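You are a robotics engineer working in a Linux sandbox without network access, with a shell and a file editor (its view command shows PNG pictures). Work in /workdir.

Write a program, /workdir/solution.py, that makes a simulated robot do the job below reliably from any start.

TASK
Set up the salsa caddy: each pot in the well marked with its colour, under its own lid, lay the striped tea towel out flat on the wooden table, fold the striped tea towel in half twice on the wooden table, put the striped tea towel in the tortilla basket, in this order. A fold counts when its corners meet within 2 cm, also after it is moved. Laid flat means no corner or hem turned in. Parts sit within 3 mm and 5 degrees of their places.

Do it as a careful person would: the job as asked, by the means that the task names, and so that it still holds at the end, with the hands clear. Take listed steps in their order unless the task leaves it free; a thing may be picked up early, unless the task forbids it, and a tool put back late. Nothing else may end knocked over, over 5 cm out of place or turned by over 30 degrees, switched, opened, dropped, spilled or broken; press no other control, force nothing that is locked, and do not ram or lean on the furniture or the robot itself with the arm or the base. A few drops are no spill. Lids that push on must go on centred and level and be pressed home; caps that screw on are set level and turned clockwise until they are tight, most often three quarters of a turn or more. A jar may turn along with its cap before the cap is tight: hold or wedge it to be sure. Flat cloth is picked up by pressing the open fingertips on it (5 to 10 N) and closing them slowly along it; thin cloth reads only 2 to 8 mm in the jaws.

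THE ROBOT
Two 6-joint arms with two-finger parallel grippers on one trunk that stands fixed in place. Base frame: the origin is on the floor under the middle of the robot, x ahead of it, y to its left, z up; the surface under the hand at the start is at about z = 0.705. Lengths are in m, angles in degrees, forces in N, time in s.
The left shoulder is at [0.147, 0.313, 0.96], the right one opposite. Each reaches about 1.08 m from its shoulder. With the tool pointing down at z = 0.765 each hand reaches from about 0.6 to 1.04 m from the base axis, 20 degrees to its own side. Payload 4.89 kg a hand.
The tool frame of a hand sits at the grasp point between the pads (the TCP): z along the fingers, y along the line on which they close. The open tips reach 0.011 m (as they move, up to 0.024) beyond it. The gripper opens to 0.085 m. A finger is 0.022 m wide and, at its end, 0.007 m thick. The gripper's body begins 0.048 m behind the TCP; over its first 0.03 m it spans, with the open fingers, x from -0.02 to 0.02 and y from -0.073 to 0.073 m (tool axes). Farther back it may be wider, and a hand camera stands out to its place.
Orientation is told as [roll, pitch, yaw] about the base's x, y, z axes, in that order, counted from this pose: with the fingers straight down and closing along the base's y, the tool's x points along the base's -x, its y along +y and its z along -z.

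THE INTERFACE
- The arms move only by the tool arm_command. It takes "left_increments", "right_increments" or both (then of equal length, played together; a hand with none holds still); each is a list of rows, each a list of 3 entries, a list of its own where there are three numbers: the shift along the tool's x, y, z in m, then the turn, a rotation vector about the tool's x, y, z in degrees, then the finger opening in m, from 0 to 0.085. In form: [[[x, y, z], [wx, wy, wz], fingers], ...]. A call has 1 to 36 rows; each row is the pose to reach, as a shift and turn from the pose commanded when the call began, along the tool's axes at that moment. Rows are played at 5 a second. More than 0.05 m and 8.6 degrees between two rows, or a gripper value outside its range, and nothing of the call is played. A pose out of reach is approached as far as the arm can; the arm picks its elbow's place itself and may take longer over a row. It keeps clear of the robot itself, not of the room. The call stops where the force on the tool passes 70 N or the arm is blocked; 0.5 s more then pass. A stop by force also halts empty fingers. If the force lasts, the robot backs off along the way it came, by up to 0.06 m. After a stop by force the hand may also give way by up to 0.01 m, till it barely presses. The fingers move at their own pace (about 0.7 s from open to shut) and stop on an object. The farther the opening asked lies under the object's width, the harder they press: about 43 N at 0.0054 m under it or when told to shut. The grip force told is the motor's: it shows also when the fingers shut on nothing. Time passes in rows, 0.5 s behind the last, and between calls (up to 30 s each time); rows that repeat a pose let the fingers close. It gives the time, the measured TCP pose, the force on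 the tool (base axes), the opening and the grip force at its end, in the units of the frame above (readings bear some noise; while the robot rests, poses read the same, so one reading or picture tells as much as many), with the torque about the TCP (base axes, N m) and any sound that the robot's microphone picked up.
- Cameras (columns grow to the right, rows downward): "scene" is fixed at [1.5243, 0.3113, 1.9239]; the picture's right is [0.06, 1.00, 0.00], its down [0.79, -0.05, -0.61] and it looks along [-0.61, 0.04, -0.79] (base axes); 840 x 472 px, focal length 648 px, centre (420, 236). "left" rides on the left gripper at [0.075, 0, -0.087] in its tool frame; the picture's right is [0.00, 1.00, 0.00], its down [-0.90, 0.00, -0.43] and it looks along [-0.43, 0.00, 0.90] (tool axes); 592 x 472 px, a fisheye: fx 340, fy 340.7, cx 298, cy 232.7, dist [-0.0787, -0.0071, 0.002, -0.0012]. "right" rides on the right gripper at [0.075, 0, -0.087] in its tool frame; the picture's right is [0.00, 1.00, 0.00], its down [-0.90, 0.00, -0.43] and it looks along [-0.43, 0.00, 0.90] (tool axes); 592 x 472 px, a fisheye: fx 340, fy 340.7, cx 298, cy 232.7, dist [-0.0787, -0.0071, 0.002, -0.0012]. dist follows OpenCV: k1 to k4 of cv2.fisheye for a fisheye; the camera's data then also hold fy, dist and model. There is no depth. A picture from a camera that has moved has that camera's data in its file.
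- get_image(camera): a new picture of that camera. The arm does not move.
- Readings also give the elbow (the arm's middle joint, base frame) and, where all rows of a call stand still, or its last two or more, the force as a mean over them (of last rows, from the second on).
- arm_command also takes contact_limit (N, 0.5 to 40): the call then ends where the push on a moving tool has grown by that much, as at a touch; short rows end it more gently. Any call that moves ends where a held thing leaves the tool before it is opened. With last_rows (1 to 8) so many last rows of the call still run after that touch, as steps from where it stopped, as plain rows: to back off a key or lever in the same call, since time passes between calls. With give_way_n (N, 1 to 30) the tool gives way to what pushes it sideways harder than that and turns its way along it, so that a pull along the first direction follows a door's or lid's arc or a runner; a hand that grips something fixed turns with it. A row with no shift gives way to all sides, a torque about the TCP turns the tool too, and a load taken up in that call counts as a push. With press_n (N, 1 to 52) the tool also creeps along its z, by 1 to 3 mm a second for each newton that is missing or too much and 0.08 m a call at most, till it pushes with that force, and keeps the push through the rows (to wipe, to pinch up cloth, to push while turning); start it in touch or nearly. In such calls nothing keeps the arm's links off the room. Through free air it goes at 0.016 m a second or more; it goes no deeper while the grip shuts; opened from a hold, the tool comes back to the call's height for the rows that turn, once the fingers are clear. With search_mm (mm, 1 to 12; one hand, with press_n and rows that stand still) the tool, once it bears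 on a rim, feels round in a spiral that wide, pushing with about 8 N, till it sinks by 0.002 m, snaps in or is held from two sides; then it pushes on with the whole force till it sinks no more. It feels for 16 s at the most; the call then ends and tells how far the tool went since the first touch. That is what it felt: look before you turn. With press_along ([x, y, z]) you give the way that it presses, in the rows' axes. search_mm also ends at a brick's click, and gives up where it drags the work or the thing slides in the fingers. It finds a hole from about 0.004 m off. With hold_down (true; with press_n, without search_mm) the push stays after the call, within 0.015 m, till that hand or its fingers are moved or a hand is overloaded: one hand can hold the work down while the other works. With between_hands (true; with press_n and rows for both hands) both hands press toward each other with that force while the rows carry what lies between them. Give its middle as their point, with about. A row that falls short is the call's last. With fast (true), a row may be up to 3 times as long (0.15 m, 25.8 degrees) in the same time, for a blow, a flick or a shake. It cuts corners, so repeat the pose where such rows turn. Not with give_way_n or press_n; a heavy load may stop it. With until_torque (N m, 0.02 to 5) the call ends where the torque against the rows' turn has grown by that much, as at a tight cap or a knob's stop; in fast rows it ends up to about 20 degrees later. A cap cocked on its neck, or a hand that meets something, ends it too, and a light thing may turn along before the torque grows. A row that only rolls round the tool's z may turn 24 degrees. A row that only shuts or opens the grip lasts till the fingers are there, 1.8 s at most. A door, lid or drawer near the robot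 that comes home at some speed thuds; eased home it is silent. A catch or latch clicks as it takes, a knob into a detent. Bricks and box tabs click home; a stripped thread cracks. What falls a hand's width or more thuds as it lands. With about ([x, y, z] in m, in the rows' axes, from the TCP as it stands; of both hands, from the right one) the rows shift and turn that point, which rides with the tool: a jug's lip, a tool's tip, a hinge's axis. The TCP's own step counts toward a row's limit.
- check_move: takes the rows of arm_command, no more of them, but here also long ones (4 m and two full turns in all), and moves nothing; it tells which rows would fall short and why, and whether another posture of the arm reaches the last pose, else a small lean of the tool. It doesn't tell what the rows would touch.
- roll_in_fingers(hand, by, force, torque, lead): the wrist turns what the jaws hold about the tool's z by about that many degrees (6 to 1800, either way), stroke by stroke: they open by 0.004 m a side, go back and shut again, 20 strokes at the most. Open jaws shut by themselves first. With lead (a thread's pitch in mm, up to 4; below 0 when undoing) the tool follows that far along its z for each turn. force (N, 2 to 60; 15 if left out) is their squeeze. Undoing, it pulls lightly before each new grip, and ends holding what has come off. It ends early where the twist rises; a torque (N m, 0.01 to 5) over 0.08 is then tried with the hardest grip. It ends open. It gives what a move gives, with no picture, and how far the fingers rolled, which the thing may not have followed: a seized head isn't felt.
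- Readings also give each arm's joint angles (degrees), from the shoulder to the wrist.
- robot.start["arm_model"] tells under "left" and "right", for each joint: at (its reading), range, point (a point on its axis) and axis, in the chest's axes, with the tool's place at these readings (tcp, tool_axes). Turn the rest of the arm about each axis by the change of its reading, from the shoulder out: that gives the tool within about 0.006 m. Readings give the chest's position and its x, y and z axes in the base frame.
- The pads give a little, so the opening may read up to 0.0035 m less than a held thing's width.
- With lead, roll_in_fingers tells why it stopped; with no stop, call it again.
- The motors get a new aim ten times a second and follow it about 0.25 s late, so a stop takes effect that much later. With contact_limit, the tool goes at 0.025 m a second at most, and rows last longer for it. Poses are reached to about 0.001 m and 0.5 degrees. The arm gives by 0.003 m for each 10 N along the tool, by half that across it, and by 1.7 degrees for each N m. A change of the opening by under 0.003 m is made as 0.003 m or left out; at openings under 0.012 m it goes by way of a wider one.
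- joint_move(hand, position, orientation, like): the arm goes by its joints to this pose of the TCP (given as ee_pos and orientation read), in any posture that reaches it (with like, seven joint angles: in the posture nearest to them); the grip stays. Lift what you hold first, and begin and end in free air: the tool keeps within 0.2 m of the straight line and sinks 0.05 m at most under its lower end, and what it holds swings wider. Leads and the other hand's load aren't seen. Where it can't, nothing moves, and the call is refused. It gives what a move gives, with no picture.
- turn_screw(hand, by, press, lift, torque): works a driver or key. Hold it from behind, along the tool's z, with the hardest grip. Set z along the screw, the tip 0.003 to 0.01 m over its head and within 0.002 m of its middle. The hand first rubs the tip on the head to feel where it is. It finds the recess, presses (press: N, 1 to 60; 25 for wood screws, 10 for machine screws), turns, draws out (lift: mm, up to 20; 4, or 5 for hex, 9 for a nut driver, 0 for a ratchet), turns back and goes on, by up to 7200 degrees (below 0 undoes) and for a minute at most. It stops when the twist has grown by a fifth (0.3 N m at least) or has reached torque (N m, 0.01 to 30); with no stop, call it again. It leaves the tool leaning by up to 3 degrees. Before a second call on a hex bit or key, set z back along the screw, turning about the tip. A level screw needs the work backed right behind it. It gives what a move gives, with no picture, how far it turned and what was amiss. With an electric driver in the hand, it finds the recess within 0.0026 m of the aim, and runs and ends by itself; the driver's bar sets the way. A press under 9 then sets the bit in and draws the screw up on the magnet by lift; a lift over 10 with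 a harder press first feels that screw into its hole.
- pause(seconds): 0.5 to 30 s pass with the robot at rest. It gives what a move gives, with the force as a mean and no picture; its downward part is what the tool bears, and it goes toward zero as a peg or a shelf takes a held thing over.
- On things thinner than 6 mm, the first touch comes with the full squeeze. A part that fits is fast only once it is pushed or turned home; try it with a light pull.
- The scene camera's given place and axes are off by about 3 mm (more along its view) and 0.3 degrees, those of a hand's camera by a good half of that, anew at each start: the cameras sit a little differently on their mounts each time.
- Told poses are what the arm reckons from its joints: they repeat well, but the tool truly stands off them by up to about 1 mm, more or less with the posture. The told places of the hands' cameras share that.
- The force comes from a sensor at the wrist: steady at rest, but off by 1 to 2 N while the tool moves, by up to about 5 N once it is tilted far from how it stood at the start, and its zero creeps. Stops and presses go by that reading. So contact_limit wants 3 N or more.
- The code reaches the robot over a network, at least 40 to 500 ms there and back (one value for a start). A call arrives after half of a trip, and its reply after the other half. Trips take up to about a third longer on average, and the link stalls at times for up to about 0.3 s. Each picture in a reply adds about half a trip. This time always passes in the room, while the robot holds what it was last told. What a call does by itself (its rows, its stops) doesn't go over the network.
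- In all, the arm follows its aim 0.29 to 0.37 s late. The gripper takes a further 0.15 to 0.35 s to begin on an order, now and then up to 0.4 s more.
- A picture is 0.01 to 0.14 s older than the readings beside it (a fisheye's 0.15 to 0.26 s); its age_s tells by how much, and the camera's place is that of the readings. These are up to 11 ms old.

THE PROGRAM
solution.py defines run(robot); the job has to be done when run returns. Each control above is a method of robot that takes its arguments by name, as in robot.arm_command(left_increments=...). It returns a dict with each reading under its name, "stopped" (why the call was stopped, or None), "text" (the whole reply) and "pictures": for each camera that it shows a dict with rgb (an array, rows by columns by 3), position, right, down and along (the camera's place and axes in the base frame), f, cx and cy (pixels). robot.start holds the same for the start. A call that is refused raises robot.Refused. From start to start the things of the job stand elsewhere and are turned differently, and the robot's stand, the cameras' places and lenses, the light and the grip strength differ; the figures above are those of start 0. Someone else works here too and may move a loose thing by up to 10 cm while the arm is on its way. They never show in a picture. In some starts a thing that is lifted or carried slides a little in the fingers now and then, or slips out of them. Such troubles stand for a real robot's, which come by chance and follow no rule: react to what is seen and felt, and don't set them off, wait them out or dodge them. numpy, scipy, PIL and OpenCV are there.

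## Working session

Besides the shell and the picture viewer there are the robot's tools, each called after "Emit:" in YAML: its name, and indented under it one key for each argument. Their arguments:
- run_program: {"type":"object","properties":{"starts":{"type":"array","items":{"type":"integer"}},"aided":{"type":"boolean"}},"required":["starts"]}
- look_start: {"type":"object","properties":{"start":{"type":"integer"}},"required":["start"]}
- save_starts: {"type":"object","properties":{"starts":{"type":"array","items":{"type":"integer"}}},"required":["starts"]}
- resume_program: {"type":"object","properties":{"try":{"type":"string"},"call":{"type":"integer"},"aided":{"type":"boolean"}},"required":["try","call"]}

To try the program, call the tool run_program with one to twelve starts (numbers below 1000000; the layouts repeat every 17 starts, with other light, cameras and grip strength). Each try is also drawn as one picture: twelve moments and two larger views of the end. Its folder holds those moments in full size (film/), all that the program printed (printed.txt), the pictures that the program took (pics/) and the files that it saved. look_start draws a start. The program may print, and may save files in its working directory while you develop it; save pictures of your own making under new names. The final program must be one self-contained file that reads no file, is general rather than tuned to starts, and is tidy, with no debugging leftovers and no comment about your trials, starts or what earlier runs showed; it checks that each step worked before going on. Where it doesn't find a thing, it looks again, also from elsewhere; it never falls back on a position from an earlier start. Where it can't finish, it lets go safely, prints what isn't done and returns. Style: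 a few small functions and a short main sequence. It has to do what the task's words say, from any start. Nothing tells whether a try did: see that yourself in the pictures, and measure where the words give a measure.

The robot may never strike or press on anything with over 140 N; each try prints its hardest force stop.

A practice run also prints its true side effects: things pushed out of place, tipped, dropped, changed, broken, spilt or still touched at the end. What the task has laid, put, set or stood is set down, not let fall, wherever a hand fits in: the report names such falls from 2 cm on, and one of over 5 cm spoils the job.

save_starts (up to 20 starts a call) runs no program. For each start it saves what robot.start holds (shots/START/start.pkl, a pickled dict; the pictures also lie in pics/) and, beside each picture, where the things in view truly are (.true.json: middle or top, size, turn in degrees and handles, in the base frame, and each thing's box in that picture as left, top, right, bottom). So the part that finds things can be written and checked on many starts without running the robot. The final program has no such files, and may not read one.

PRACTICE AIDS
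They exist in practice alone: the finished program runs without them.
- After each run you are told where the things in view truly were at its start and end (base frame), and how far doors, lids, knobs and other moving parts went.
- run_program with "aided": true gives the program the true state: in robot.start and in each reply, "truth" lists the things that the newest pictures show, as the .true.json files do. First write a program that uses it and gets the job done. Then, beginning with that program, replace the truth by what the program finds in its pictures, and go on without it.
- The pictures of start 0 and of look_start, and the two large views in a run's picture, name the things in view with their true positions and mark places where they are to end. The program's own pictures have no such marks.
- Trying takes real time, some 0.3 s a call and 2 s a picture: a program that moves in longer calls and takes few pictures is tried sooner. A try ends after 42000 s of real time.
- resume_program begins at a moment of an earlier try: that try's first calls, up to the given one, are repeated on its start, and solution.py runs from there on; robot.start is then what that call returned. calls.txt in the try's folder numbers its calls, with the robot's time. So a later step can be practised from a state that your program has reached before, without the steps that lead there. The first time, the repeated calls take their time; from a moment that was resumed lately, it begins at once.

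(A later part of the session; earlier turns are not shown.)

View /workdir/viz/a.png

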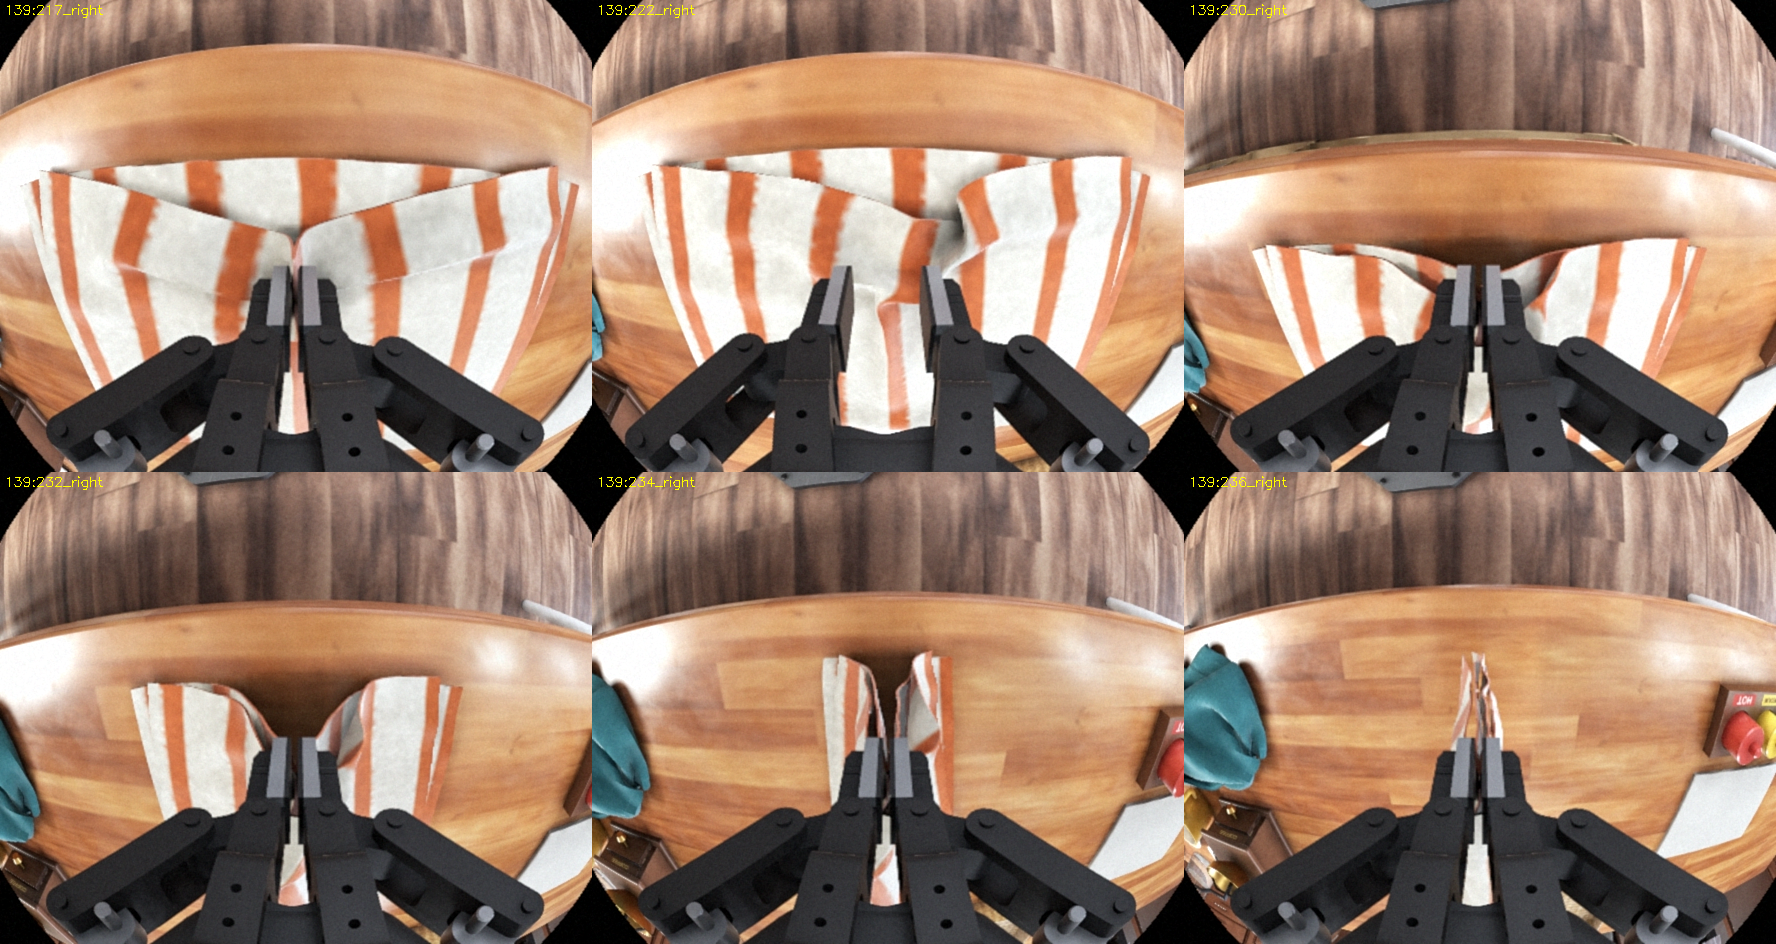

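```bash
cd /workdir && ls && wc -l src/*.py && cat build.py && cat x.sh && cat dev/e63.py dev/case.py dev/par.py 2>/dev/null
```

```text
build.py
chk.py
dev
m.py
mock.py
montage.py
pics
runs
seq.py
shots
solution.py
src
start0
t1.py
t10.py
t11.py
t12.py
t13.py
t14.py
t15.py
t16.py
t17.py
t18.py
t19.py
t2.py
t20.py
t21.py
t22.py
t23.py
t24.py
t25.py
t26.py
t27.py
t28.py
t29.py
t3.py
t30.py
t31.py
t32.py
t33.py
t34.py
t35.py
t36.py
t37.py
t38.py
t39.py
t4.py
t40.py
t41.py
t42.py
t43.py
t44.py
t45.py
t46.py
t47.py
t48.py
t49.py
t5.py
t50.py
t51.py
t52.py
t53.py
t54.py
t55.py
t56.py
t6.py
t7.py
t8.py
t9.py
tr.py
v.py
viz
x.sh
z.py
zr.py
zs.py
zz.py
  165 src/10_geom.py
  109 src/20_arms.py
  133 src/30_ware.py
  158 src/40_salsa.py
  266 src/50_see_towel.py
  430 src/60_towel.py
   16 src/70_main.py
 1277 total
import sys,glob
files=[f for f in sorted(glob.glob('src/*.py'))]+sys.argv[1:]
open('solution.py','w').write(''.join(open(f).read() for f in files))
compile(open('solution.py').read(),'solution.py','exec')
#!/bin/bash
# x.sh eNN "dict args"
echo "P = dict($2)" > dev/par.py; python3 build.py dev/log.py dev/x.py dev/par.py dev/case.py dev/$1.py

def setup(robot):
    robot.start.setdefault('pictures', {}); [robot.start['pictures'].setdefault(h, None) for h in SIDE]
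    robot = Logged(robot); arms = Arms(robot); arms.gains = {h: np.array(g) for h, g in GAINS.items()}
    t = Towel.__new__(Towel); t.arms, t.holding, t.edge, t.y = arms, set(), EDGE, YC
    return robot, arms, t
def tell(robot, arms, what):
    c = own(robot)[ORDER]; I = lambda v: str(np.rint(1000 * np.asarray(v)).astype(int).tolist()).replace(' ', '')
    p = arms.position('right'); d = unit((arms.position('left') - p)[:2]); n = ray(heading(d) + 90)
    builtins.print(f'#{robot.n}', what, 'w', arms.opening('right'), arms.opening('left'), 'side', I((c[:, :2] - p[:2]) @ n), 'along', I((c[:, :2] - p[:2]) @ d), 'drop', I(p[2] - c[:, 2]))
def run(robot):
    robot, arms, t = setup(robot); fold = FOLDS[1]; stage = P.get('stage', 0); T = lambda w: tell(robot, arms, w)
    if stage == 0:
        cloth = Cloth(arms.picture('left'), t.room()).whole()
        (hem, spine), white = cloth.halving_line((0, 0.013)), cloth.white_side()
        way, yaw = unit(spine - hem), heading(spine - hem)
        def on_middle(picture, point, inset): return find_step(picture, point + inset * way, white, 0.0045) - inset * way - 0.0015 * white
        def middle_of_hem(inset):
            picture = arms.picture('right'); return on_middle(picture, find_step(picture, hem, way, 0.02), inset)
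        t.hover({'right': To(hem + 0.02 * way, yaw, 0.032), 'left': To(spine, yaw, fold.opening, fold.lean * at(ray(yaw + 90), 0))})
        spine, hem = on_middle(arms.picture('left'), spine, -0.01), middle_of_hem(0.016)
        t.gather({'right': To(hem + 0.02 * way, yaw, 0.032)}, force=5); T('top')
        arms.move({'right': [arms.above('right', 0.008), To(at(hem + 0.048 * way, TOUCH + 0.012))]}, step=0.005); T('back')
        hem = middle_of_hem(0.007); builtins.print('hem', r3(hem, 4), 'spine', r3(spine, 4), 'way', r3(way, 4))
    else:
        hem, spine, way = np.array(HEM), np.array(SPINE), np.array(WAY); robot.get_image(camera='right')
    side = ray(heading(way) + 90)
    if stage <= 1:
        arms.aim['right'] = arms.aim['right']._replace(opening=0)
        arms.move({'right': [To(at(hem + P.get('back', .047) * way + P.get('dy', 0) * side, TOUCH + rise)) for rise in (0.012, 0.005)]}, step=0.005)
        if P.get('smooth', .026):
            arms.move({'right': [To(), To()]}, press_n=5)
            arms.move({'right': [To(opening=o) for o in (0.01, P.get('smooth', .026), P.get('smooth', .026))]}, press_n=5)
        else:
            arms.move({'right': [To(opening=.012)]})
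        arms.move({'right': [arms.above('right', 0.035)]}); robot.get_image(camera='right'); T('smoothed')
    near, far = hem + P.get('inset', .0005) * way + P.get('by', 0) * side, spine
    middle, start, half = (near + far) / 2, heading(far - near), np.linalg.norm(far - near) / 2
    if stage <= 2:
        spots = at_both_ends(fold, half, (middle, 0, start, 0))
        t.pinch({h: spots[h][0]._replace(opening=o) for h, o in (('left', fold.opening), ('right', PINCH))}); robot.get_image(camera='right'); T('pinched')
    else:
        t.holding = set(SIDE)
        for h in SIDE: arms.aim[h] = arms.aim[h]._replace(opening=0)
    half = np.linalg.norm((arms.position('left') - arms.position('right'))[:2]) / 2 - P.get('slack', .0015)
    high, rest = fold.before[1] / 2 + 0.035, np.add((t.edge, t.y), fold.rest); back = np.array([max(t.edge - 0.05, 0.3), rest[1]])
    aloft = [(middle + (back - middle) * share, high, start + (90 - start) * share, 0) for share in np.linspace(0, 1, 5)]
    step = P.get('step', .025)
    if P.get('split'):
        for rise in (.07, .12, high):
            t.carry(at_both_ends(fold, half, (middle, rise, start, 0)), step); robot.get_image(camera='right'); T(f'lift {rise}')
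        t.carry(at_both_ends(fold, half, *aloft[1:3]), step); T('half turn')
        t.carry(at_both_ends(fold, half, *aloft[3:]), step); T('turned')
        t.carry(at_both_ends(fold, half, (back, .07, 90, 0)), step); T('beyond')
    else:
        t.carry(at_both_ends(fold, half, *aloft, (back, 0.07, 90, 0)), step); T('beyond')
GAINS = {'left': [1.046, 1.0, 0.9512], 'right': [1.0235, 1.0, 0.9547]}; EDGE, YC = .4863, .1716; ORDER = [1, 0, 3, 2]
HEM, SPINE, WAY = (.5296, .1736), (.7326, .1725), (1, -.024)
P = dict(split=True)
```

```bash
cd /workdir && cat src/60_towel.py
```

```text
# ---------------------------------------------------------------- handling the towel

PINCH, TOUCH = 0.04, TABLE + 0.026          # the opening for a pinch; the TCP's height with the fingertips on the table
OTHER = {'left': 'right', 'right': 'left'}
Fold = namedtuple('Fold', 'before opening lean rest tilt bend leave')
Fold.__doc__ = """The towel's size before; the far hand's opening and its lean away from the near one; where the hands set
the fold down, from the middle of the table's edge, and how tilted; how far they bend its crest back, so that it stays
standing; where they then go, ahead and up."""
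FOLDS = (Fold(np.array([WIDE, LONG]), opening=PINCH, lean=0, rest=(0.245, 0), tilt=0, bend=0, leave=(0.035, 0.008)),
         Fold(np.array([LONG / 2, WIDE]), opening=0.048, lean=12, rest=(0.19, -0.03), tilt=12, bend=35, leave=(0.008, 0.048)))
PATIENCE = 2200                             # seconds on the robot's clock after which nothing is begun anew
PACKET = np.array([WIDE / 2, LONG / 2])


def at_both_ends(fold, half, *poses, opening=None):
    """Waypoints for the hands at the ends of a fold, from poses (middle, height, heading, tilt) of it."""
    return {hand: [To(at(xy + side * half * ray(angle), TOUCH + rise), angle, opening,
                      chain([0, tilt, 0], max(side, 0) * fold.lean * at(ray(angle + 90), 0)))
                   for xy, rise, angle, tilt in poses] for hand, side in SIDE.items()}


class Towel:
    """Works on the towel in the room between the table's edge, the caddy and the basket."""

    def __init__(self, arms, caddy):
        wells = np.array(list(caddy.wells.values()))
        self.arms, self.holding, self.crest, self.top_hem = arms, set(), None, None
        self.edge, self.y = wells[:, 0].mean() - 0.14, wells[:, 1].min() - 0.33
        self.edge = self.find_edge()
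        self.basket = self.find_basket(np.array([self.edge + 0.46, self.y + 0.07]))
        self.home = self.basket.middle

    # looking

    def aside(self, hand):
        return To(at((self.edge + 0.12, self.y + 0.42 * SIDE[hand]), 1.08), 0, OPEN)

    def view(self, xy, z=TABLE + 0.455, yaw=0):
        self.arms.move({'left': [To(at(xy, z), yaw, OPEN)], 'right': [self.aside('right')]})
        return self.arms.picture('left')

    def room(self):
        return Grid((self.edge, self.edge + 0.36), (self.y - 0.275, self.y + 0.275), 0.002)

    def look(self):
        """The towel on the table; it is fetched there if it lies in the basket."""
        for shift in ((0, 0), (0, 0), (0.05, 0.1), (0.05, -0.1)):
            cloth = Cloth(self.view(np.add((self.edge + 0.175, self.y), shift)), self.room())
            if cloth.area > 0.008:
                return cloth
            self.fetch(self.look_in_basket())
        raise GiveUp('the towel is not to be seen')

    def look_in_basket(self):
        middle = self.basket.middle
        return Cloth(self.view((min(middle[0] + 0.01, 0.83), middle[1]), TABLE + 0.3), Grid.around(middle, 0.2, 0.002), TABLE + 0.008)

    def look_closely(self):
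        """The whole of the folded towel."""
        cloth = self.look()
        return Cloth(self.view(cloth.box().middle + (0.02, 0), TABLE + 0.3), self.room()).whole()

    def find_edge(self):
        for shift in (0, -0.08, 0.08):
            edge = find_table_edge(self.view((self.edge + 0.175 + shift, self.y)))
            if edge:
                return edge + 0.004
        raise GiveUp("the table's edge is not to be seen")

    def find_basket(self, near):
        for shift in ((0, 0), (-0.05, 0.15), (-0.05, -0.15)):
            basket = find_basket(self.view(near + shift - (0.04, 0), TABLE + 0.345), near + shift)
            if basket:
                return basket._replace(middle=basket.middle + 0.002)
        raise GiveUp('the tortilla basket is not to be seen')

    # moving the basket

    def slide_basket(self, goal):
        """Take the basket by its left wall and slide it to a place, square to the table's edge."""
        arms, wall = self.arms, (BASKET[1] + 0.006) / 2
        for _ in range(5):
            middle, angle, _ = self.basket
            print('BASKET', r3(middle - goal), angle)
            if np.linalg.norm(middle - goal) < 0.012 and abs(angle) < 4:
                return
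            grasp, end = at(middle + wall * ray(angle + 90), TABLE + 0.04), at(goal + (0, wall), TABLE + 0.04)
            lean = max(np.linalg.norm(lean_to_reach('left', position + 0.1 * UP)) for position in (grasp, end))
            arms.move({'left': [To(grasp + rise * UP, angle, 0.045, lean * at(ray(angle - 90), 0)) for rise in (0.1, 0.03)]})
            if not arms.move({'left': [arms.toward('left', grasp)]}, step=0.005, contact_limit=5):
                arms.move({'left': [To(opening=0.002)]})
                if 0.003 < arms.opening('left') < 0.02:
                    arms.move({'left': [To(end, 0, lean=(0, -lean, 0))]}, step=0.012)
                    middle = goal
                arms.move({'left': [To(opening=0.03)]})
            arms.move({'left': [arms.above('left', 0.08)]})
            self.basket = self.find_basket(middle)
        raise GiveUp('the tortilla basket cannot be moved')

    def make_room(self):
        """Ease the basket back from its own place as far as the flat towel needs."""
        self.slide_basket(self.home + (np.clip(self.edge + 0.495 - self.home[0], 0, 0.035), 0))

    # taking hold, carrying and letting go

    def holds(self, hand):
        return self.arms.opening(hand) > 0.0002

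    def carry(self, ways, step=0.035):
        if self.arms.move(ways, step) or not all(map(self.holds, self.holding)):
            raise Lost

    def hover(self, spots):
        """Bring the hands to just above {hand: waypoint}; those that come from afar come from higher up."""
        afar = any(np.linalg.norm(self.arms.position(hand)[:2] - spot.position[:2]) > 0.05 for hand, spot in spots.items())
        self.carry({hand: [spot._replace(position=at(spot.position, TOUCH + rise), opening=spot.opening or PINCH)
                           for rise in (0.13, 0.04)[not afar:]] for hand, spot in spots.items()}, 0.045)

    def gather(self, spots, draw=0.0, force=6):
        """Shut the jaws on cloth at {hand: waypoint}; meanwhile the hands may draw inward, so that the inner fingers stay put."""
        arms = self.arms
        self.hover(spots)
        arms.move({hand: [arms.above(hand, -0.048)] for hand in spots}, step=0.005, contact_limit=4)
        if max(arms.position(hand)[2] for hand in spots) < TOUCH + 0.022:
            arms.move({hand: [To(), To()] for hand in spots}, press_n=force)
            arms.move({hand: [aim._replace(position=aim.position - share * draw * SIDE[hand] * at(ray(aim.yaw + 90), 0),
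                                           opening=aim.opening + share * (0.012 - aim.opening)) for share in (1 / 3, 2 / 3, 1)]
                       for hand, aim in arms.aim.items() if hand in spots}, step=0.004, press_n=force)
            arms.move({hand: [arms.above(hand, 0.003)._replace(opening=0)] for hand in spots})

    def pinch(self, spots, draw=0.0, force=6):
        """Gather cloth and lift it a little; tells whether each of the hands holds some."""
        arms = self.arms
        self.gather(spots, draw, force)
        arms.move({hand: [arms.above(hand, 0.03)] for hand in spots}, step=0.015)
        self.holding |= {hand for hand in spots if self.holds(hand) and arms.aim[hand].opening == 0}
        return self.holding >= set(spots)

    def abreast(self, span, *way, opening=None):
        """Waypoints (distance from the table's edge, height) for both hands, side by side."""
        return {hand: [To(at((max(self.edge + x, 0.31), self.y + span / 2 * side), TOUCH + rise), 0, opening) for x, rise in way]
                for hand, side in SIDE.items()}

    def stretch(self, height, most):
        """Hold the towel up between the hands and part them till it is taut; gives the span."""
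        def span():
            return np.linalg.norm(self.arms.position('left') - self.arms.position('right'))
        self.carry(self.abreast(np.clip(span() - 0.015, 0.17, most), (0.18, height)))
        self.arms.move(self.abreast(most, (0.18, height)), step=0.005, contact_limit=3)
        if not all(map(self.holds, SIDE)):
            raise Lost
        print('   SPAN', r3(span() - 0.004))
        return span() - 0.004

    def spread(self, span, way, x):
        """Draw the stretched towel down onto the table. The pinched ends land moving inward, so that no tip
        gets under them, and the opening fingers stroke them out again."""
        self.carry(self.abreast(span, *way, (x, 0.025)), 0.03)
        self.carry(self.abreast(span - 0.04, (x + np.copysign(0.02, way[-1][0] - x), 0.002)), 0.008)
        self.arms.move({hand: [To()] + out for hand, out in self.abreast(span + PINCH + 0.012, (x, 0.002), opening=PINCH).items()},
                       step=0.006, press_n=3)
        self.rise()

    def rise(self):
        self.arms.move({hand: [self.arms.above(hand, 0.09)] for hand in self.holding})
        self.holding = set()

    def let_go(self, hands):
        arms = self.arms
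        for hand in hands:
            arms.move({hand: [To(opening=PINCH), arms.above(hand, max(0.9 - arms.position(hand)[2], 0)), self.aside(hand)]})
        self.holding -= set(hands)

    def put_down(self):
        """Lay whatever is still held down in the middle of the room and let go."""
        arms = self.arms
        self.holding = set(filter(self.holds, self.holding))
        self.let_go(sorted(set(SIDE) - self.holding))
        if self.holding:
            way = ((0.1, 1.0), (0.17, TOUCH + 0.015)) if len(self.holding) == 2 else ((-0.08, 1.15), (0.17, TOUCH + 0.015))
            arms.move({hand: [To(at((self.edge + 0.16, self.y + y * SIDE[hand]), z), 0) for y, z in way] for hand in self.holding})
            arms.move({hand: [To(opening=PINCH)] for hand in self.holding})
            self.rise()

    def fetch(self, cloth):
        """Bring the towel from the basket back onto the table."""
        if cloth.area > 0.004:
            if self.pinch({'left': To(cloth.pinch_spot(self.basket.middle, [90], 0.008)[0], 0)}):
                self.arms.move({'left': [To(at(self.basket.middle, TABLE + 0.42))]})
            self.put_down()

    # laying it out flat

    def take_tip(self, cloth, tip, hand, attempt):
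        """Pinch along the stripes or across them: a slanting pinch would crease the corner into a dog-ear."""
        angles = wrap(cloth.stripes(tip.point + 0.03 * tip.inward) + np.array([0, 90]), 180, heading(tip.inward))
        yaws = sorted(wrap(angles + 90 * SIDE[hand]), key=abs)
        yaws = [wrap(yaws[0], 180) if abs(yaws[0]) > 130 else yaws[0]] + [yaw for yaw in yaws[1:] if abs(yaw) < 110]
        xy, angle = cloth.pinch_spot(tip.point + 0.033 * tip.inward, np.add(yaws, 90), 0.004 + 0.003 * attempt)
        return self.pinch({hand: To(xy, angle - 90)}, force=6 + attempt)

    def take_tail(self, holder):
        """Let the towel hang from one hand, trail its lowest corner over the table and take that with the other hand.
        Where it hangs short, it is trailed once more and lower."""
        hand, side, arms = OTHER[holder], SIDE[holder], self.arms
        start, path = np.array([self.edge + 0.08, self.y - 0.13 * side]), np.array([0.17, 0.35 * side])
        for way in (((0.3, 0.36), (0.75, 0.34), (1, 0.22)), ((0.1, 0.22), (0.45, 0.16), (0.8, 0.14), (0.95, 0.08))):
            self.carry({holder: [arms.above(holder, 0.15), To(at(start, TOUCH + 0.53), 0), To(), To()], hand: [self.aside(hand)]}, 0.045)
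            self.carry({holder: [To(at(start + share * path, TOUCH + rise)) for share, rise in way]}, 0.03)
            for attempt in range(3):
                self.carry({hand: [To(at(start + (0.1, 0.03 * side), TABLE + 0.32), 0, OPEN)]}, 0.045)
                cloth = Cloth(arms.picture(hand), self.room())
                tip = cloth.area > 0.003 and min(cloth.tips(), key=lambda tip: unit(path) @ tip.point + 0.01 * np.clip(tip.flaw, 1, 3))
                print('   TAIL', tip and r3([np.linalg.norm(tip.point - arms.position(holder)[:2]), tip.flaw], 2))
                if not tip or np.linalg.norm(tip.point - arms.position(holder)[:2]) < 0.2:
                    break
                if self.take_tip(cloth, tip, hand, attempt):
                    return
            self.carry({hand: [self.aside(hand)]}, 0.045)
        raise Lost

    def open_up(self, cloth, attempt):
        """Stretch the towel between opposite corners and lay it down, which brings a long hem to the top.
        A short span shows that the first hand has missed its corner, so that hand takes the new tail."""
        folded = any(map(cloth.whole().measures, (FOLDS[1].before, PACKET)))
        tips = sorted(cloth.tips(), key=lambda tip: tip.point.sum() if folded else np.clip(tip.flaw, 1, 2) + 3 * tip.bulk)
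        tip = tips[attempt // 2 % len(tips)]
        holder = 'right' if tip.point[1] < cloth.points[:, 1].mean() else 'left'
        self.arms.move({OTHER[holder]: [self.aside(OTHER[holder])]})
        if not self.take_tip(cloth, tip, holder, attempt % 2):
            raise Lost
        self.take_tail(holder)
        span = self.stretch(0.31, 0.45)
        if span < 0.39:
            self.let_go([holder])
            self.take_tail(OTHER[holder])
            span = self.stretch(0.31, 0.45)
        self.spread(span, [(0.4, 0.3)], 0.07)

    def lay_by_hem(self, hem):
        """Lift the towel by the ends of a long hem and draw it onto the table again, the same face up."""
        if not self.pinch({hand: To(getattr(hem, hand), heading(hem.left - hem.right) - 90) for hand in SIDE}, draw=0.017):
            raise Lost
        high = WIDE + 0.032
        span = self.stretch(high, LONG - 0.06)
        if hem.side > 0:
            self.spread(span, [(-0.04, high), (-0.04, high - 0.14)], WIDE - 0.006)
        else:
            self.spread(span, [(WIDE + 0.142, high)], 0.048)

    def stroke_out(self, cloth, corner):
        """Push a turned-in corner outward with the closed fingertips."""
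        outward = unit(np.sign(corner - cloth.box().middle)) @ [ray(cloth.box().angle), ray(cloth.box().angle + 90)]
        hand = 'left' if outward[1] > 0 else 'right'
        start, yaw = corner - 0.07 * outward, wrap(heading(outward) - 90, 180)
        self.carry({hand: [To(at(start, TOUCH + rise), yaw, 0) for rise in (0.13, 0.005)], OTHER[hand]: [self.aside(OTHER[hand])]})
        self.arms.move({hand: [To(at(corner, TOUCH + 0.003))]}, step=0.005, contact_limit=5)
        self.arms.move({hand: [self.arms.above(hand, 0.09)]})

    def flatten(self):
        """Lay the towel by a long hem till it is flat; open it up where no such hem shows or that does not help."""
        passes, failures, share = 0, 0, 0
        while self.arms.now['t'] < PATIENCE:
            cloth = self.look()
            whole = cloth.whole()
            print('LOOK', r3([whole.area / LONG / WIDE, whole.unevenness()], 2), r3([c.flaw for c in whole.corners()], 1), r3(whole.box().size))
            if whole.unevenness() < 1:
                return whole
            ears, hems, before, share = whole.dog_ears(), cloth.long_hems(), share, whole.area / LONG / WIDE
            stalled = passes > 7 or failures > 1 or passes and not failures and share < min(before + 0.05, 0.88)
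            try:
                if ears and passes in (3, 6):
                    print('DO stroke', len(ears))
                    for corner in ears:
                        self.stroke_out(whole, corner)
                    passes += 1
                elif hems and not stalled:
                    hem = hems[(failures + (passes == 5)) % len(hems)]
                    print('DO hem', hem.side)
                    self.lay_by_hem(hem)
                    passes += 1
                else:
                    print('DO open')
                    passes = 0
                    self.open_up(cloth, failures)
                failures = 0
            except Lost:
                print('LOST')
                failures += 1
                self.put_down()
        raise GiveUp('the towel does not lie flat')

    # folding and stowing

    def bare_hem(self, cloth):
        """A pinch mostly takes only the upper of two hems. Then draw that one back from the middle and smooth it out again.
        Gives the places on the lower one and on the first fold at which to lift the towel."""
        arms, (hem, spine), white = self.arms, cloth.halving_line((0, 0.013)), cloth.white_side()
        way, yaw = unit(spine - hem), heading(spine - hem)
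        self.top_hem = WHITE_HEM if white[1] > 0 else 0
        print('   WHITE', r3(white))

        def on_middle(picture, point, inset):
            return find_step(picture, point + inset * way, white, 0.0045) - inset * way - 0.0015 * white

        def middle_of_hem(inset):
            picture = arms.picture('right')
            return on_middle(picture, find_step(picture, hem, way, 0.02), inset)

        self.hover({'right': To(hem + 0.02 * way, yaw, 0.032),
                    'left': To(spine, yaw, FOLDS[1].opening, FOLDS[1].lean * at(ray(yaw + 90), 0))})
        spine, hem = on_middle(arms.picture('left'), spine, -0.01), middle_of_hem(0.016)
        self.gather({'right': To(hem + 0.02 * way, yaw, 0.032)}, force=5)
        print('TOP', arms.opening('right'), r3(hem, 4), r3(spine, 4))
        if not self.holds('right'):
            raise Lost
        if arms.opening('right') > 0.0034:
            self.holding = {'right'}
            return hem + 0.02 * way, spine
        arms.move({'right': [arms.above('right', 0.008), To(at(hem + 0.048 * way, TOUCH + 0.012))]}, step=0.005)
        hem = middle_of_hem(0.007)
        print('BOTTOM', r3(hem, 4))
        arms.move({'right': [To(at(hem + 0.047 * way, TOUCH + rise)) for rise in (0.012, 0.005)]}, step=0.005)
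        arms.move({'right': [To(), To()]}, press_n=5)
        arms.move({'right': [To(opening=opening) for opening in (0.01, 0.026, 0.026)]}, press_n=5)
        arms.move({'right': [arms.above('right', 0.035)]})
        return hem + 0.0005 * way, spine

    def fold(self, line, fold):
        """Lift the towel by both ends of its middle line, so that the halves hang together. Turn it square to the
        table's edge and draw it over that onto the table again, the fold ahead."""
        arms, (near, far) = self.arms, line
        middle, start, half = (near + far) / 2, heading(far - near), np.linalg.norm(far - near) / 2
        openings = {'right': PINCH, 'left': fold.opening}
        for shift in (0, 0.003, 0.006):
            spots = at_both_ends(fold, half, (middle + shift * ray(start), 0, start, 0))
            held = self.pinch({hand: spots[hand][0]._replace(opening=openings[hand]) for hand in SIDE if hand not in self.holding})
            print('GRIP', 1 + (fold is FOLDS[1]), arms.opening('right'), arms.opening('left'))
            if held:
                break
        else:
            raise Lost
        half = np.linalg.norm((arms.position('left') - arms.position('right'))[:2]) / 2
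        high, rest = fold.before[1] / 2 + 0.035, np.add((self.edge, self.y), fold.rest)
        back = np.array([max(self.edge - 0.05, 0.3), rest[1]])
        aloft = [(middle + (back - middle) * share, high, start + (90 - start) * share, 0) for share in np.linspace(0, 1, 5)]
        self.carry(at_both_ends(fold, half - 0.0015, *aloft, (back, 0.07, 90, 0)), 0.025)
        down, bent = (rest, 0.008, 90, fold.tilt), (rest - (0.0004 * fold.bend, 0), 0.007, 90, fold.tilt - fold.bend)
        self.carry(at_both_ends(fold, half - 0.0005, ((self.edge + 0.03, rest[1]), 0.03, 90, 0), (rest - (0.025, 0), 0.025, 90, fold.tilt),
                                down, *[bent, bent, down] * bool(fold.bend)), 0.02)
        arms.move({hand: [To(opening=0.02)] for hand in SIDE})
        arms.move(at_both_ends(fold, half, (rest + (fold.leave[0], 0), fold.leave[1], 90, fold.tilt)), step=0.012)
        self.rise()
        self.crest = rest, half

    def fold_and_check(self, cloth, fold, after):
        """Make a fold, again if the pinch failed, and check the shape that it leaves."""
        for _ in range(3):
            try:
                self.fold(cloth.halving_line((0.016, 0.016)) if fold is FOLDS[0] else self.bare_hem(cloth), fold)
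            except Lost:
                print('LOST IN FOLD')
                self.put_down()
            cloth = self.look_closely()
            print('FOLDED', 1 + (fold is FOLDS[1]), r3(cloth.box().size), r3(cloth.area / cloth.box().size.prod(), 2))
            if cloth.measures(after, 0.013):
                return cloth
            if not cloth.measures(fold.before):
                break
        raise Lost

    def check_corners(self, cloth):
        """Look at the four corners of the folded towel from the side as well, and make sure that they meet."""
        aslant = To(at(corners_of(cloth.box())[0] + (0.03, -0.02), TABLE + 0.12), 90, OPEN, (12, 0, 0))
        self.arms.move({'right': [aslant._replace(position=aslant.position + 0.1 * UP), aslant], 'left': [self.aside('left')]})
        gap = cloth.whole(layered=True).corner_gap(self.arms.picture('right'), self.top_hem)
        print('GAP', r3(gap))
        if gap > 0.017:
            raise Lost

    def take_again(self):
        """Take the ends of the last fold, which still stand up, by their faces. The fingers ahead do most of the closing."""
        arms, fold, (rest, half) = self.arms, FOLDS[1], self.crest

        def free_hands(ahead, rise, opening):
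            ways = at_both_ends(fold, half, (rest + (ahead, 0), rise, 90, fold.tilt), opening=opening)
            return {hand: way for hand, way in ways.items() if hand not in self.holding}

        self.carry(free_hands(0.012, 0.12, 0.045), 0.045)
        for rise in (0.005, 0.002):
            self.carry(free_hands(0.012, 0.035, 0.045))
            arms.move(free_hands(0.012, rise, 0.045), step=0.005, contact_limit=6)
            arms.move(free_hands(-0.002, rise, 0), step=0.004)
            self.holding = set(filter(self.holds, SIDE))
            print('AGAIN', rise, arms.opening('right'), arms.opening('left'))
            if len(self.holding) == 2:
                return
        raise Lost

    def stow(self):
        """Bring the basket up behind the folded towel, lift the fold over the rim and draw the rest in after it."""
        rest, half = self.crest
        self.slide_basket(rest + (0.173, 0))
        self.take_again()
        way = ((-0.16, 0.085, 0), (-0.07, 0.1, 0), (0.015, 0.085, -12), (0.045, 0.05, -17), (0.062, 0.014, -17))
        self.carry(at_both_ends(FOLDS[1], half - 0.0025, *[((self.basket.middle[0] + x, rest[1]), rise, 90, tilt) for x, rise, tilt in way]), 0.018)
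        self.arms.move({hand: [To(opening=0.02)] for hand in SIDE})
        self.rise()
        cloth = self.look_in_basket().whole()
        print('FOLDED', 3, cloth.area and (r3(cloth.box().size), r3(cloth.area / cloth.box().size.prod(), 2), r3(cloth.box().middle - self.basket.middle)))
        if not cloth.measures(PACKET) or np.linalg.norm(cloth.box().middle - self.basket.middle) > 0.035:
            raise Lost
        self.check_corners(cloth)

    def put_away(self):
        """Fold the flat towel twice and stow it; begin again from the flat towel whenever that goes wrong."""
        self.make_room()
        while self.arms.now['t'] < PATIENCE:
            try:
                cloth = self.fold_and_check(self.flatten(), FOLDS[0], FOLDS[1].before)
                self.check_corners(self.fold_and_check(cloth, FOLDS[1], PACKET))
                self.stow()
                return self.slide_basket(self.home)
            except Lost:
                print('LOST FOLD')
                self.put_down()
                self.make_room()
        raise GiveUp('the towel is not folded and in the basket')
```

```bash
cd /workdir && cat src/10_geom.py src/20_arms.py src/70_main.py
```

```text
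"""Set up the salsa caddy, then spread, fold and stow the striped tea towel."""
from collections import Counter, namedtuple
from copy import copy
from itertools import permutations, product

import cv2
import numpy as np
from scipy import ndimage
from scipy.optimize import least_squares
from scipy.spatial.transform import Rotation

SIDE = {'left': 1, 'right': -1}
UP = np.array([0.0, 0.0, 1.0])
WOOD = np.array([1.32, 1.0, 0.745])


class GiveUp(Exception):
    """A step cannot be finished."""


# ---------------------------------------------------------------- geometry

def unit(v):
    return np.asarray(v, float) / (np.linalg.norm(v) + 1e-12)


def heading(v):
    return float(np.degrees(np.arctan2(v[1], v[0])))


def ray(angle):
    return np.array([np.cos(np.radians(angle)), np.sin(np.radians(angle))])


def wrap(angle, period=360.0, middle=0.0):
    return (angle - middle + period / 2) % period - period / 2 + middle


def at(xy, z):
    return np.array([xy[0], xy[1], z], float)


def turn(rotation_vector):
    return Rotation.from_rotvec(rotation_vector, degrees=True).as_matrix()


def chain(second, first):
    """One turn after another, all as rotation vectors."""
    return Rotation.from_matrix(turn(second) @ turn(first)).as_rotvec(degrees=True)


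def lean_between(a, b):
    """The shortest turn from one direction to another, as a rotation vector."""
    return unit(np.cross(a, b)) * np.degrees(np.arctan2(np.linalg.norm(np.cross(a, b)), np.dot(a, b)))


def tool(yaw=0.0, roll=0.0, pitch=0.0):
    """Tool axes for an orientation as the robot tells it."""
    return Rotation.from_euler('xyz', [roll, pitch, yaw], degrees=True).as_matrix() @ np.diag([-1.0, 1.0, -1.0])


def project(picture, points):
    """Pixels (column, row) of points of the base frame."""
    axes = np.array([picture['right'], picture['down'], picture['along']], float)
    local = (np.asarray(points, float) - picture['position']) @ axes.T
    across = np.hypot(local[..., 0], local[..., 1]) + 1e-9
    angle = np.minimum(np.arctan2(across, local[..., 2]), 1.35)
    if picture.get('model') == 'fisheye':
        radius = angle * np.polyval([*picture['dist'][::-1], 1.0], angle ** 2)
    else:
        radius = np.tan(angle)
    return np.stack([picture['cx'] + picture['f'] * radius * local[..., 0] / across,
                     picture['cy'] + picture.get('fy', picture['f']) * radius * local[..., 1] / across], -1)


def onto_level(picture, points, z):
    """Where the lines of sight through some points meet the level z."""
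    eye = np.array(picture['position'], float)
    return eye[:2] + (points[..., :2] - eye[:2]) * ((z - eye[2]) / (points[..., 2:] - eye[2]))


def unhidden(picture, pixels):
    """Which pixels show the room rather than the camera's rim or the open fingers."""
    u, v = pixels[..., 0], pixels[..., 1]
    rows, columns = picture['rgb'].shape[:2]
    inside = (u > 1) & (v > 1) & (u < columns - 2) & (v < rows - 2)
    if picture.get('model') != 'fisheye':
        return inside
    u, v = np.abs(u - picture['cx']), v - picture['cy']
    return inside & (np.hypot(u, v) < 292) & ((v < 34) | ((u < 88) & (v < 170)) | (v < 34 + 0.9 * (u - 160)) & (v < 95))


def colour_gains(picture):
    """The gains for red, green and blue that give the wood in a picture its usual hue."""
    r, g, b = picture['rgb'].reshape(-1, 3).T + 1.0
    wood = (r > np.maximum(110, 1.25 * b)) & (g < 250)
    if np.sum(wood & (r < 250)) < 2000:
        return np.ones(3)
    return WOOD / [np.median((r / g)[wood & (r < 250)]), 1, np.median((b / g)[wood])]


def balanced(picture, gains):
    """The picture without its colour cast; overexposed red is restored from green and blue as it would be on wood."""
    r, g, b = np.moveaxis(picture['rgb'] * gains, -1, 0)
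    restored = np.minimum(g + np.clip(1.25 * (g - b), 0, 0.32 * g), 255)
    return dict(picture, rgb=np.float32(np.dstack([np.maximum(r, restored * (picture['rgb'][..., 0] > 250)), g, b]).clip(0, 255)))


def sample(picture, points):
    """Colours that a picture shows at a sheet of points, and where it shows any."""
    pixels = project(picture, points).astype(np.float32)
    colours = cv2.remap(picture['rgb'], pixels[..., 0], pixels[..., 1], cv2.INTER_LINEAR)
    return colours.astype(np.float32) + 1, unhidden(picture, pixels)


class Grid:
    """A level raster: rows run along x, columns along y."""

    def __init__(self, x, y, cell):
        self.cell, self.origin = cell, np.array([x[0], y[0]])
        self.xy = np.stack(np.meshgrid(np.arange(*x, cell), np.arange(*y, cell), indexing='ij'), -1)

    @classmethod
    def around(cls, xy, half, cell):
        return cls((xy[0] - half, xy[0] + half), (xy[1] - half, xy[1] + half), cell)

    def points(self, z):
        return np.dstack([self.xy, np.full(self.xy.shape[:2], z)])

    def read(self, image, xy):
        index = (np.asarray(xy) - self.origin) / self.cell
        return ndimage.map_coordinates(image.astype(np.float32), np.moveaxis(np.atleast_2d(index), -1, 0), order=1)

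    def blur(self, image, sigma):
        return ndimage.gaussian_filter(image.astype(np.float32), sigma / self.cell)

    def depth(self, mask):
        """The distance to the mask's border, negative outside it."""
        inside, outside = (cv2.distanceTransform(np.pad(m, 1, constant_values=edge).astype(np.uint8), cv2.DIST_L2, 5)
                           for m, edge in ((mask, False), (~mask, True)))
        return (np.where(inside > 0, inside - 0.5, 0.5 - outside))[1:-1, 1:-1] * self.cell

    def border(self, mask):
        """Points along the mask's outer borders."""
        contours, _ = cv2.findContours(mask.astype(np.uint8), cv2.RETR_EXTERNAL, cv2.CHAIN_APPROX_NONE)
        return self.origin + np.vstack([c[:, 0, ::-1] for c in contours] + [np.zeros((0, 2))]) * self.cell

    def morph(self, mask, operation, diameter):
        size = int(round(diameter / self.cell)) | 1
        kernel = cv2.getStructuringElement(cv2.MORPH_ELLIPSE, (size, size))
        padded = np.pad(mask.astype(np.uint8), size)
        return cv2.morphologyEx(padded, operation, kernel)[size:-size, size:-size] > 0


def parts(mask):
    labels, count = ndimage.label(mask)
    return [labels == k for k in range(1, count + 1)]


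def biggest(mask, weight=None):
    """The connected part of a mask that has the most weight."""
    labels, count = ndimage.label(mask)
    if not count:
        return mask
    return labels == 1 + np.argmax(ndimage.sum(mask if weight is None else weight, labels, range(1, count + 1)))


# ---------------------------------------------------------------- the arms

OPEN = 0.085
To = namedtuple('To', 'position yaw opening lean', defaults=(None, None, None, None))
To.__doc__ = """A waypoint. What is None stays as it is; without a lean the hand leans just enough to reach."""


def lean_to_reach(hand, position):
    """The least outward lean (a rotation vector) that brings a position within the arm's reach."""
    outward = position[:2] - (0.06, 0.42 * SIDE[hand])
    radius = np.sqrt(max(outward @ outward - 0.134 ** 2, 0))
    for angle in range(0, 61):
        cos, sin = ray(angle)
        if np.hypot(radius - 0.242 * sin - 0.1 * cos, position[2] + 0.242 * cos - 0.1 * sin - 0.96) < 0.8:
            break
    return angle * at(ray(heading(outward) - 90), 0)


class Arms:
    """Plays waypoints on one arm or both and keeps the latest readings."""

    def __init__(self, robot):
        self.robot, self.now = robot, dict(robot.start)
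        self.aim = {hand: self.measured(hand, min(self.opening(hand), OPEN)) for hand in SIDE}
        self.gains = {hand: colour_gains(robot.start['pictures'][hand]) for hand in SIDE}

    def position(self, hand):
        return np.array(self.now[hand + '_ee_pos'], float)

    def force(self, hand):
        return np.array(self.now[hand + '_ft_force'], float)

    def moment(self, hand):
        return np.array(self.now[hand + '_moment'], float)

    def opening(self, hand):
        return self.now[hand + '_opening']

    def axes(self, hand):
        roll, pitch, yaw = self.now[hand + '_orientation']
        return tool(yaw, roll, pitch)

    def measured(self, hand, opening):
        """The pose that the arm must be aiming at, from where it stands and how hard it pushes."""
        axes = self.axes(hand)
        lean = lean_between(-UP, axes[:, 2])
        push = max(0.0, -self.force(hand) @ axes[:, 2])
        position = self.position(hand) + axes[:, 2] * 0.0003 * push * (push > 2.5)
        return To(position, heading(turn(-lean) @ -axes[:, 0]), opening, lean)

    def rows(self, ways, step):
        """The same number of poses for each hand, so that the hands pass their waypoints together."""
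        rows, last = {hand: [] for hand in ways}, {hand: self.aim[hand] for hand in ways}
        for index in range(max(map(len, ways.values()))):
            goals, count = {}, 1
            for hand, way in ways.items():
                goal, old = way[index] if index < len(way) else To(), last[hand]
                if goal.position is not None and goal.lean is None:
                    goal = goal._replace(lean=lean_to_reach(hand, np.asarray(goal.position)))
                goals[hand] = goal = To(*(o if g is None else np.asarray(g, float) for o, g in zip(old, goal)))
                angle = np.hypot(goal.yaw - old.yaw, np.linalg.norm(goal.lean - old.lean))
                count = max(count, int(np.ceil(max(np.linalg.norm(goal.position - old.position) / step, angle / 8))))
            for hand, goal in goals.items():
                rows[hand] += [To(*(o + (g - o) * k / count for o, g in zip(last[hand], goal)))
                               for k in range(1, count + 1)]
            last = goals
        return rows

    def increments(self, hand, poses):
        start = self.aim[hand]
        back = (turn(start.lean) @ tool(start.yaw)).T
        return [[(back @ (pose.position - start.position)).tolist(),
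                 Rotation.from_matrix(back @ turn(pose.lean) @ tool(pose.yaw)).as_rotvec(degrees=True).tolist(),
                 float(np.clip(pose.opening, 0, OPEN))] for pose in poses]

    def move(self, ways, step=0.045, **options):
        """Play {hand: waypoints}; tells why the move stopped early, if it did."""
        rows = self.rows(ways, step)
        for first in range(0, max(map(len, rows.values())), 36):
            part = {hand: poses[first:first + 36] for hand, poses in rows.items()}
            try:
                reply = self.robot.arm_command(**{hand + '_increments': self.increments(hand, poses)
                                                  for hand, poses in part.items()}, **options)
            except self.robot.Refused as refusal:
                print('REFUSED', refusal)
                return f'refused: {refusal}'
            self.now.update(reply)
            stopped = reply['stopped']
            for hand, poses in part.items():
                found = self.measured(hand, poses[-1].opening)
                astray = np.linalg.norm(found.position - poses[-1].position)
                self.aim[hand] = found if astray > 0.0025 or reply['stopped'] or 'press_n' in options else poses[-1]
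                if astray > 0.02 and not options:
                    stopped = stopped or 'fell short'
            if stopped:
                return stopped
        return None

    def toward(self, hand, position):
        """The waypoint that shifts the hand without turning it."""
        return To(position, lean=self.aim[hand].lean)

    def above(self, hand, rise):
        return self.toward(hand, self.aim[hand].position + rise * UP)

    def picture(self, hand):
        return balanced(self.robot.get_image(camera=hand)['pictures'][hand], self.gains[hand])


# ---------------------------------------------------------------- the job

def run(robot):
    arms, todo = Arms(robot), ['set up the salsa caddy', 'lay out, fold and stow the tea towel']
    try:
        arms.move({'right': [To([0.45, -0.25, 1.1], 0)], 'left': [To([0.575, 0.58, 1.05], 0)]})
        salsa = Salsa(arms)
        salsa.set_up()
        todo.pop(0)
        Towel(arms, salsa.caddy).put_away()
        print('The job is done.')
    except GiveUp as reason:
        print(f"Stopped because {reason}. Not done: {'; '.join(todo)}.")
    arms.move({hand: [arms.above(hand, max(1.05 - arms.position(hand)[2], 0))] for hand in SIDE})
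```

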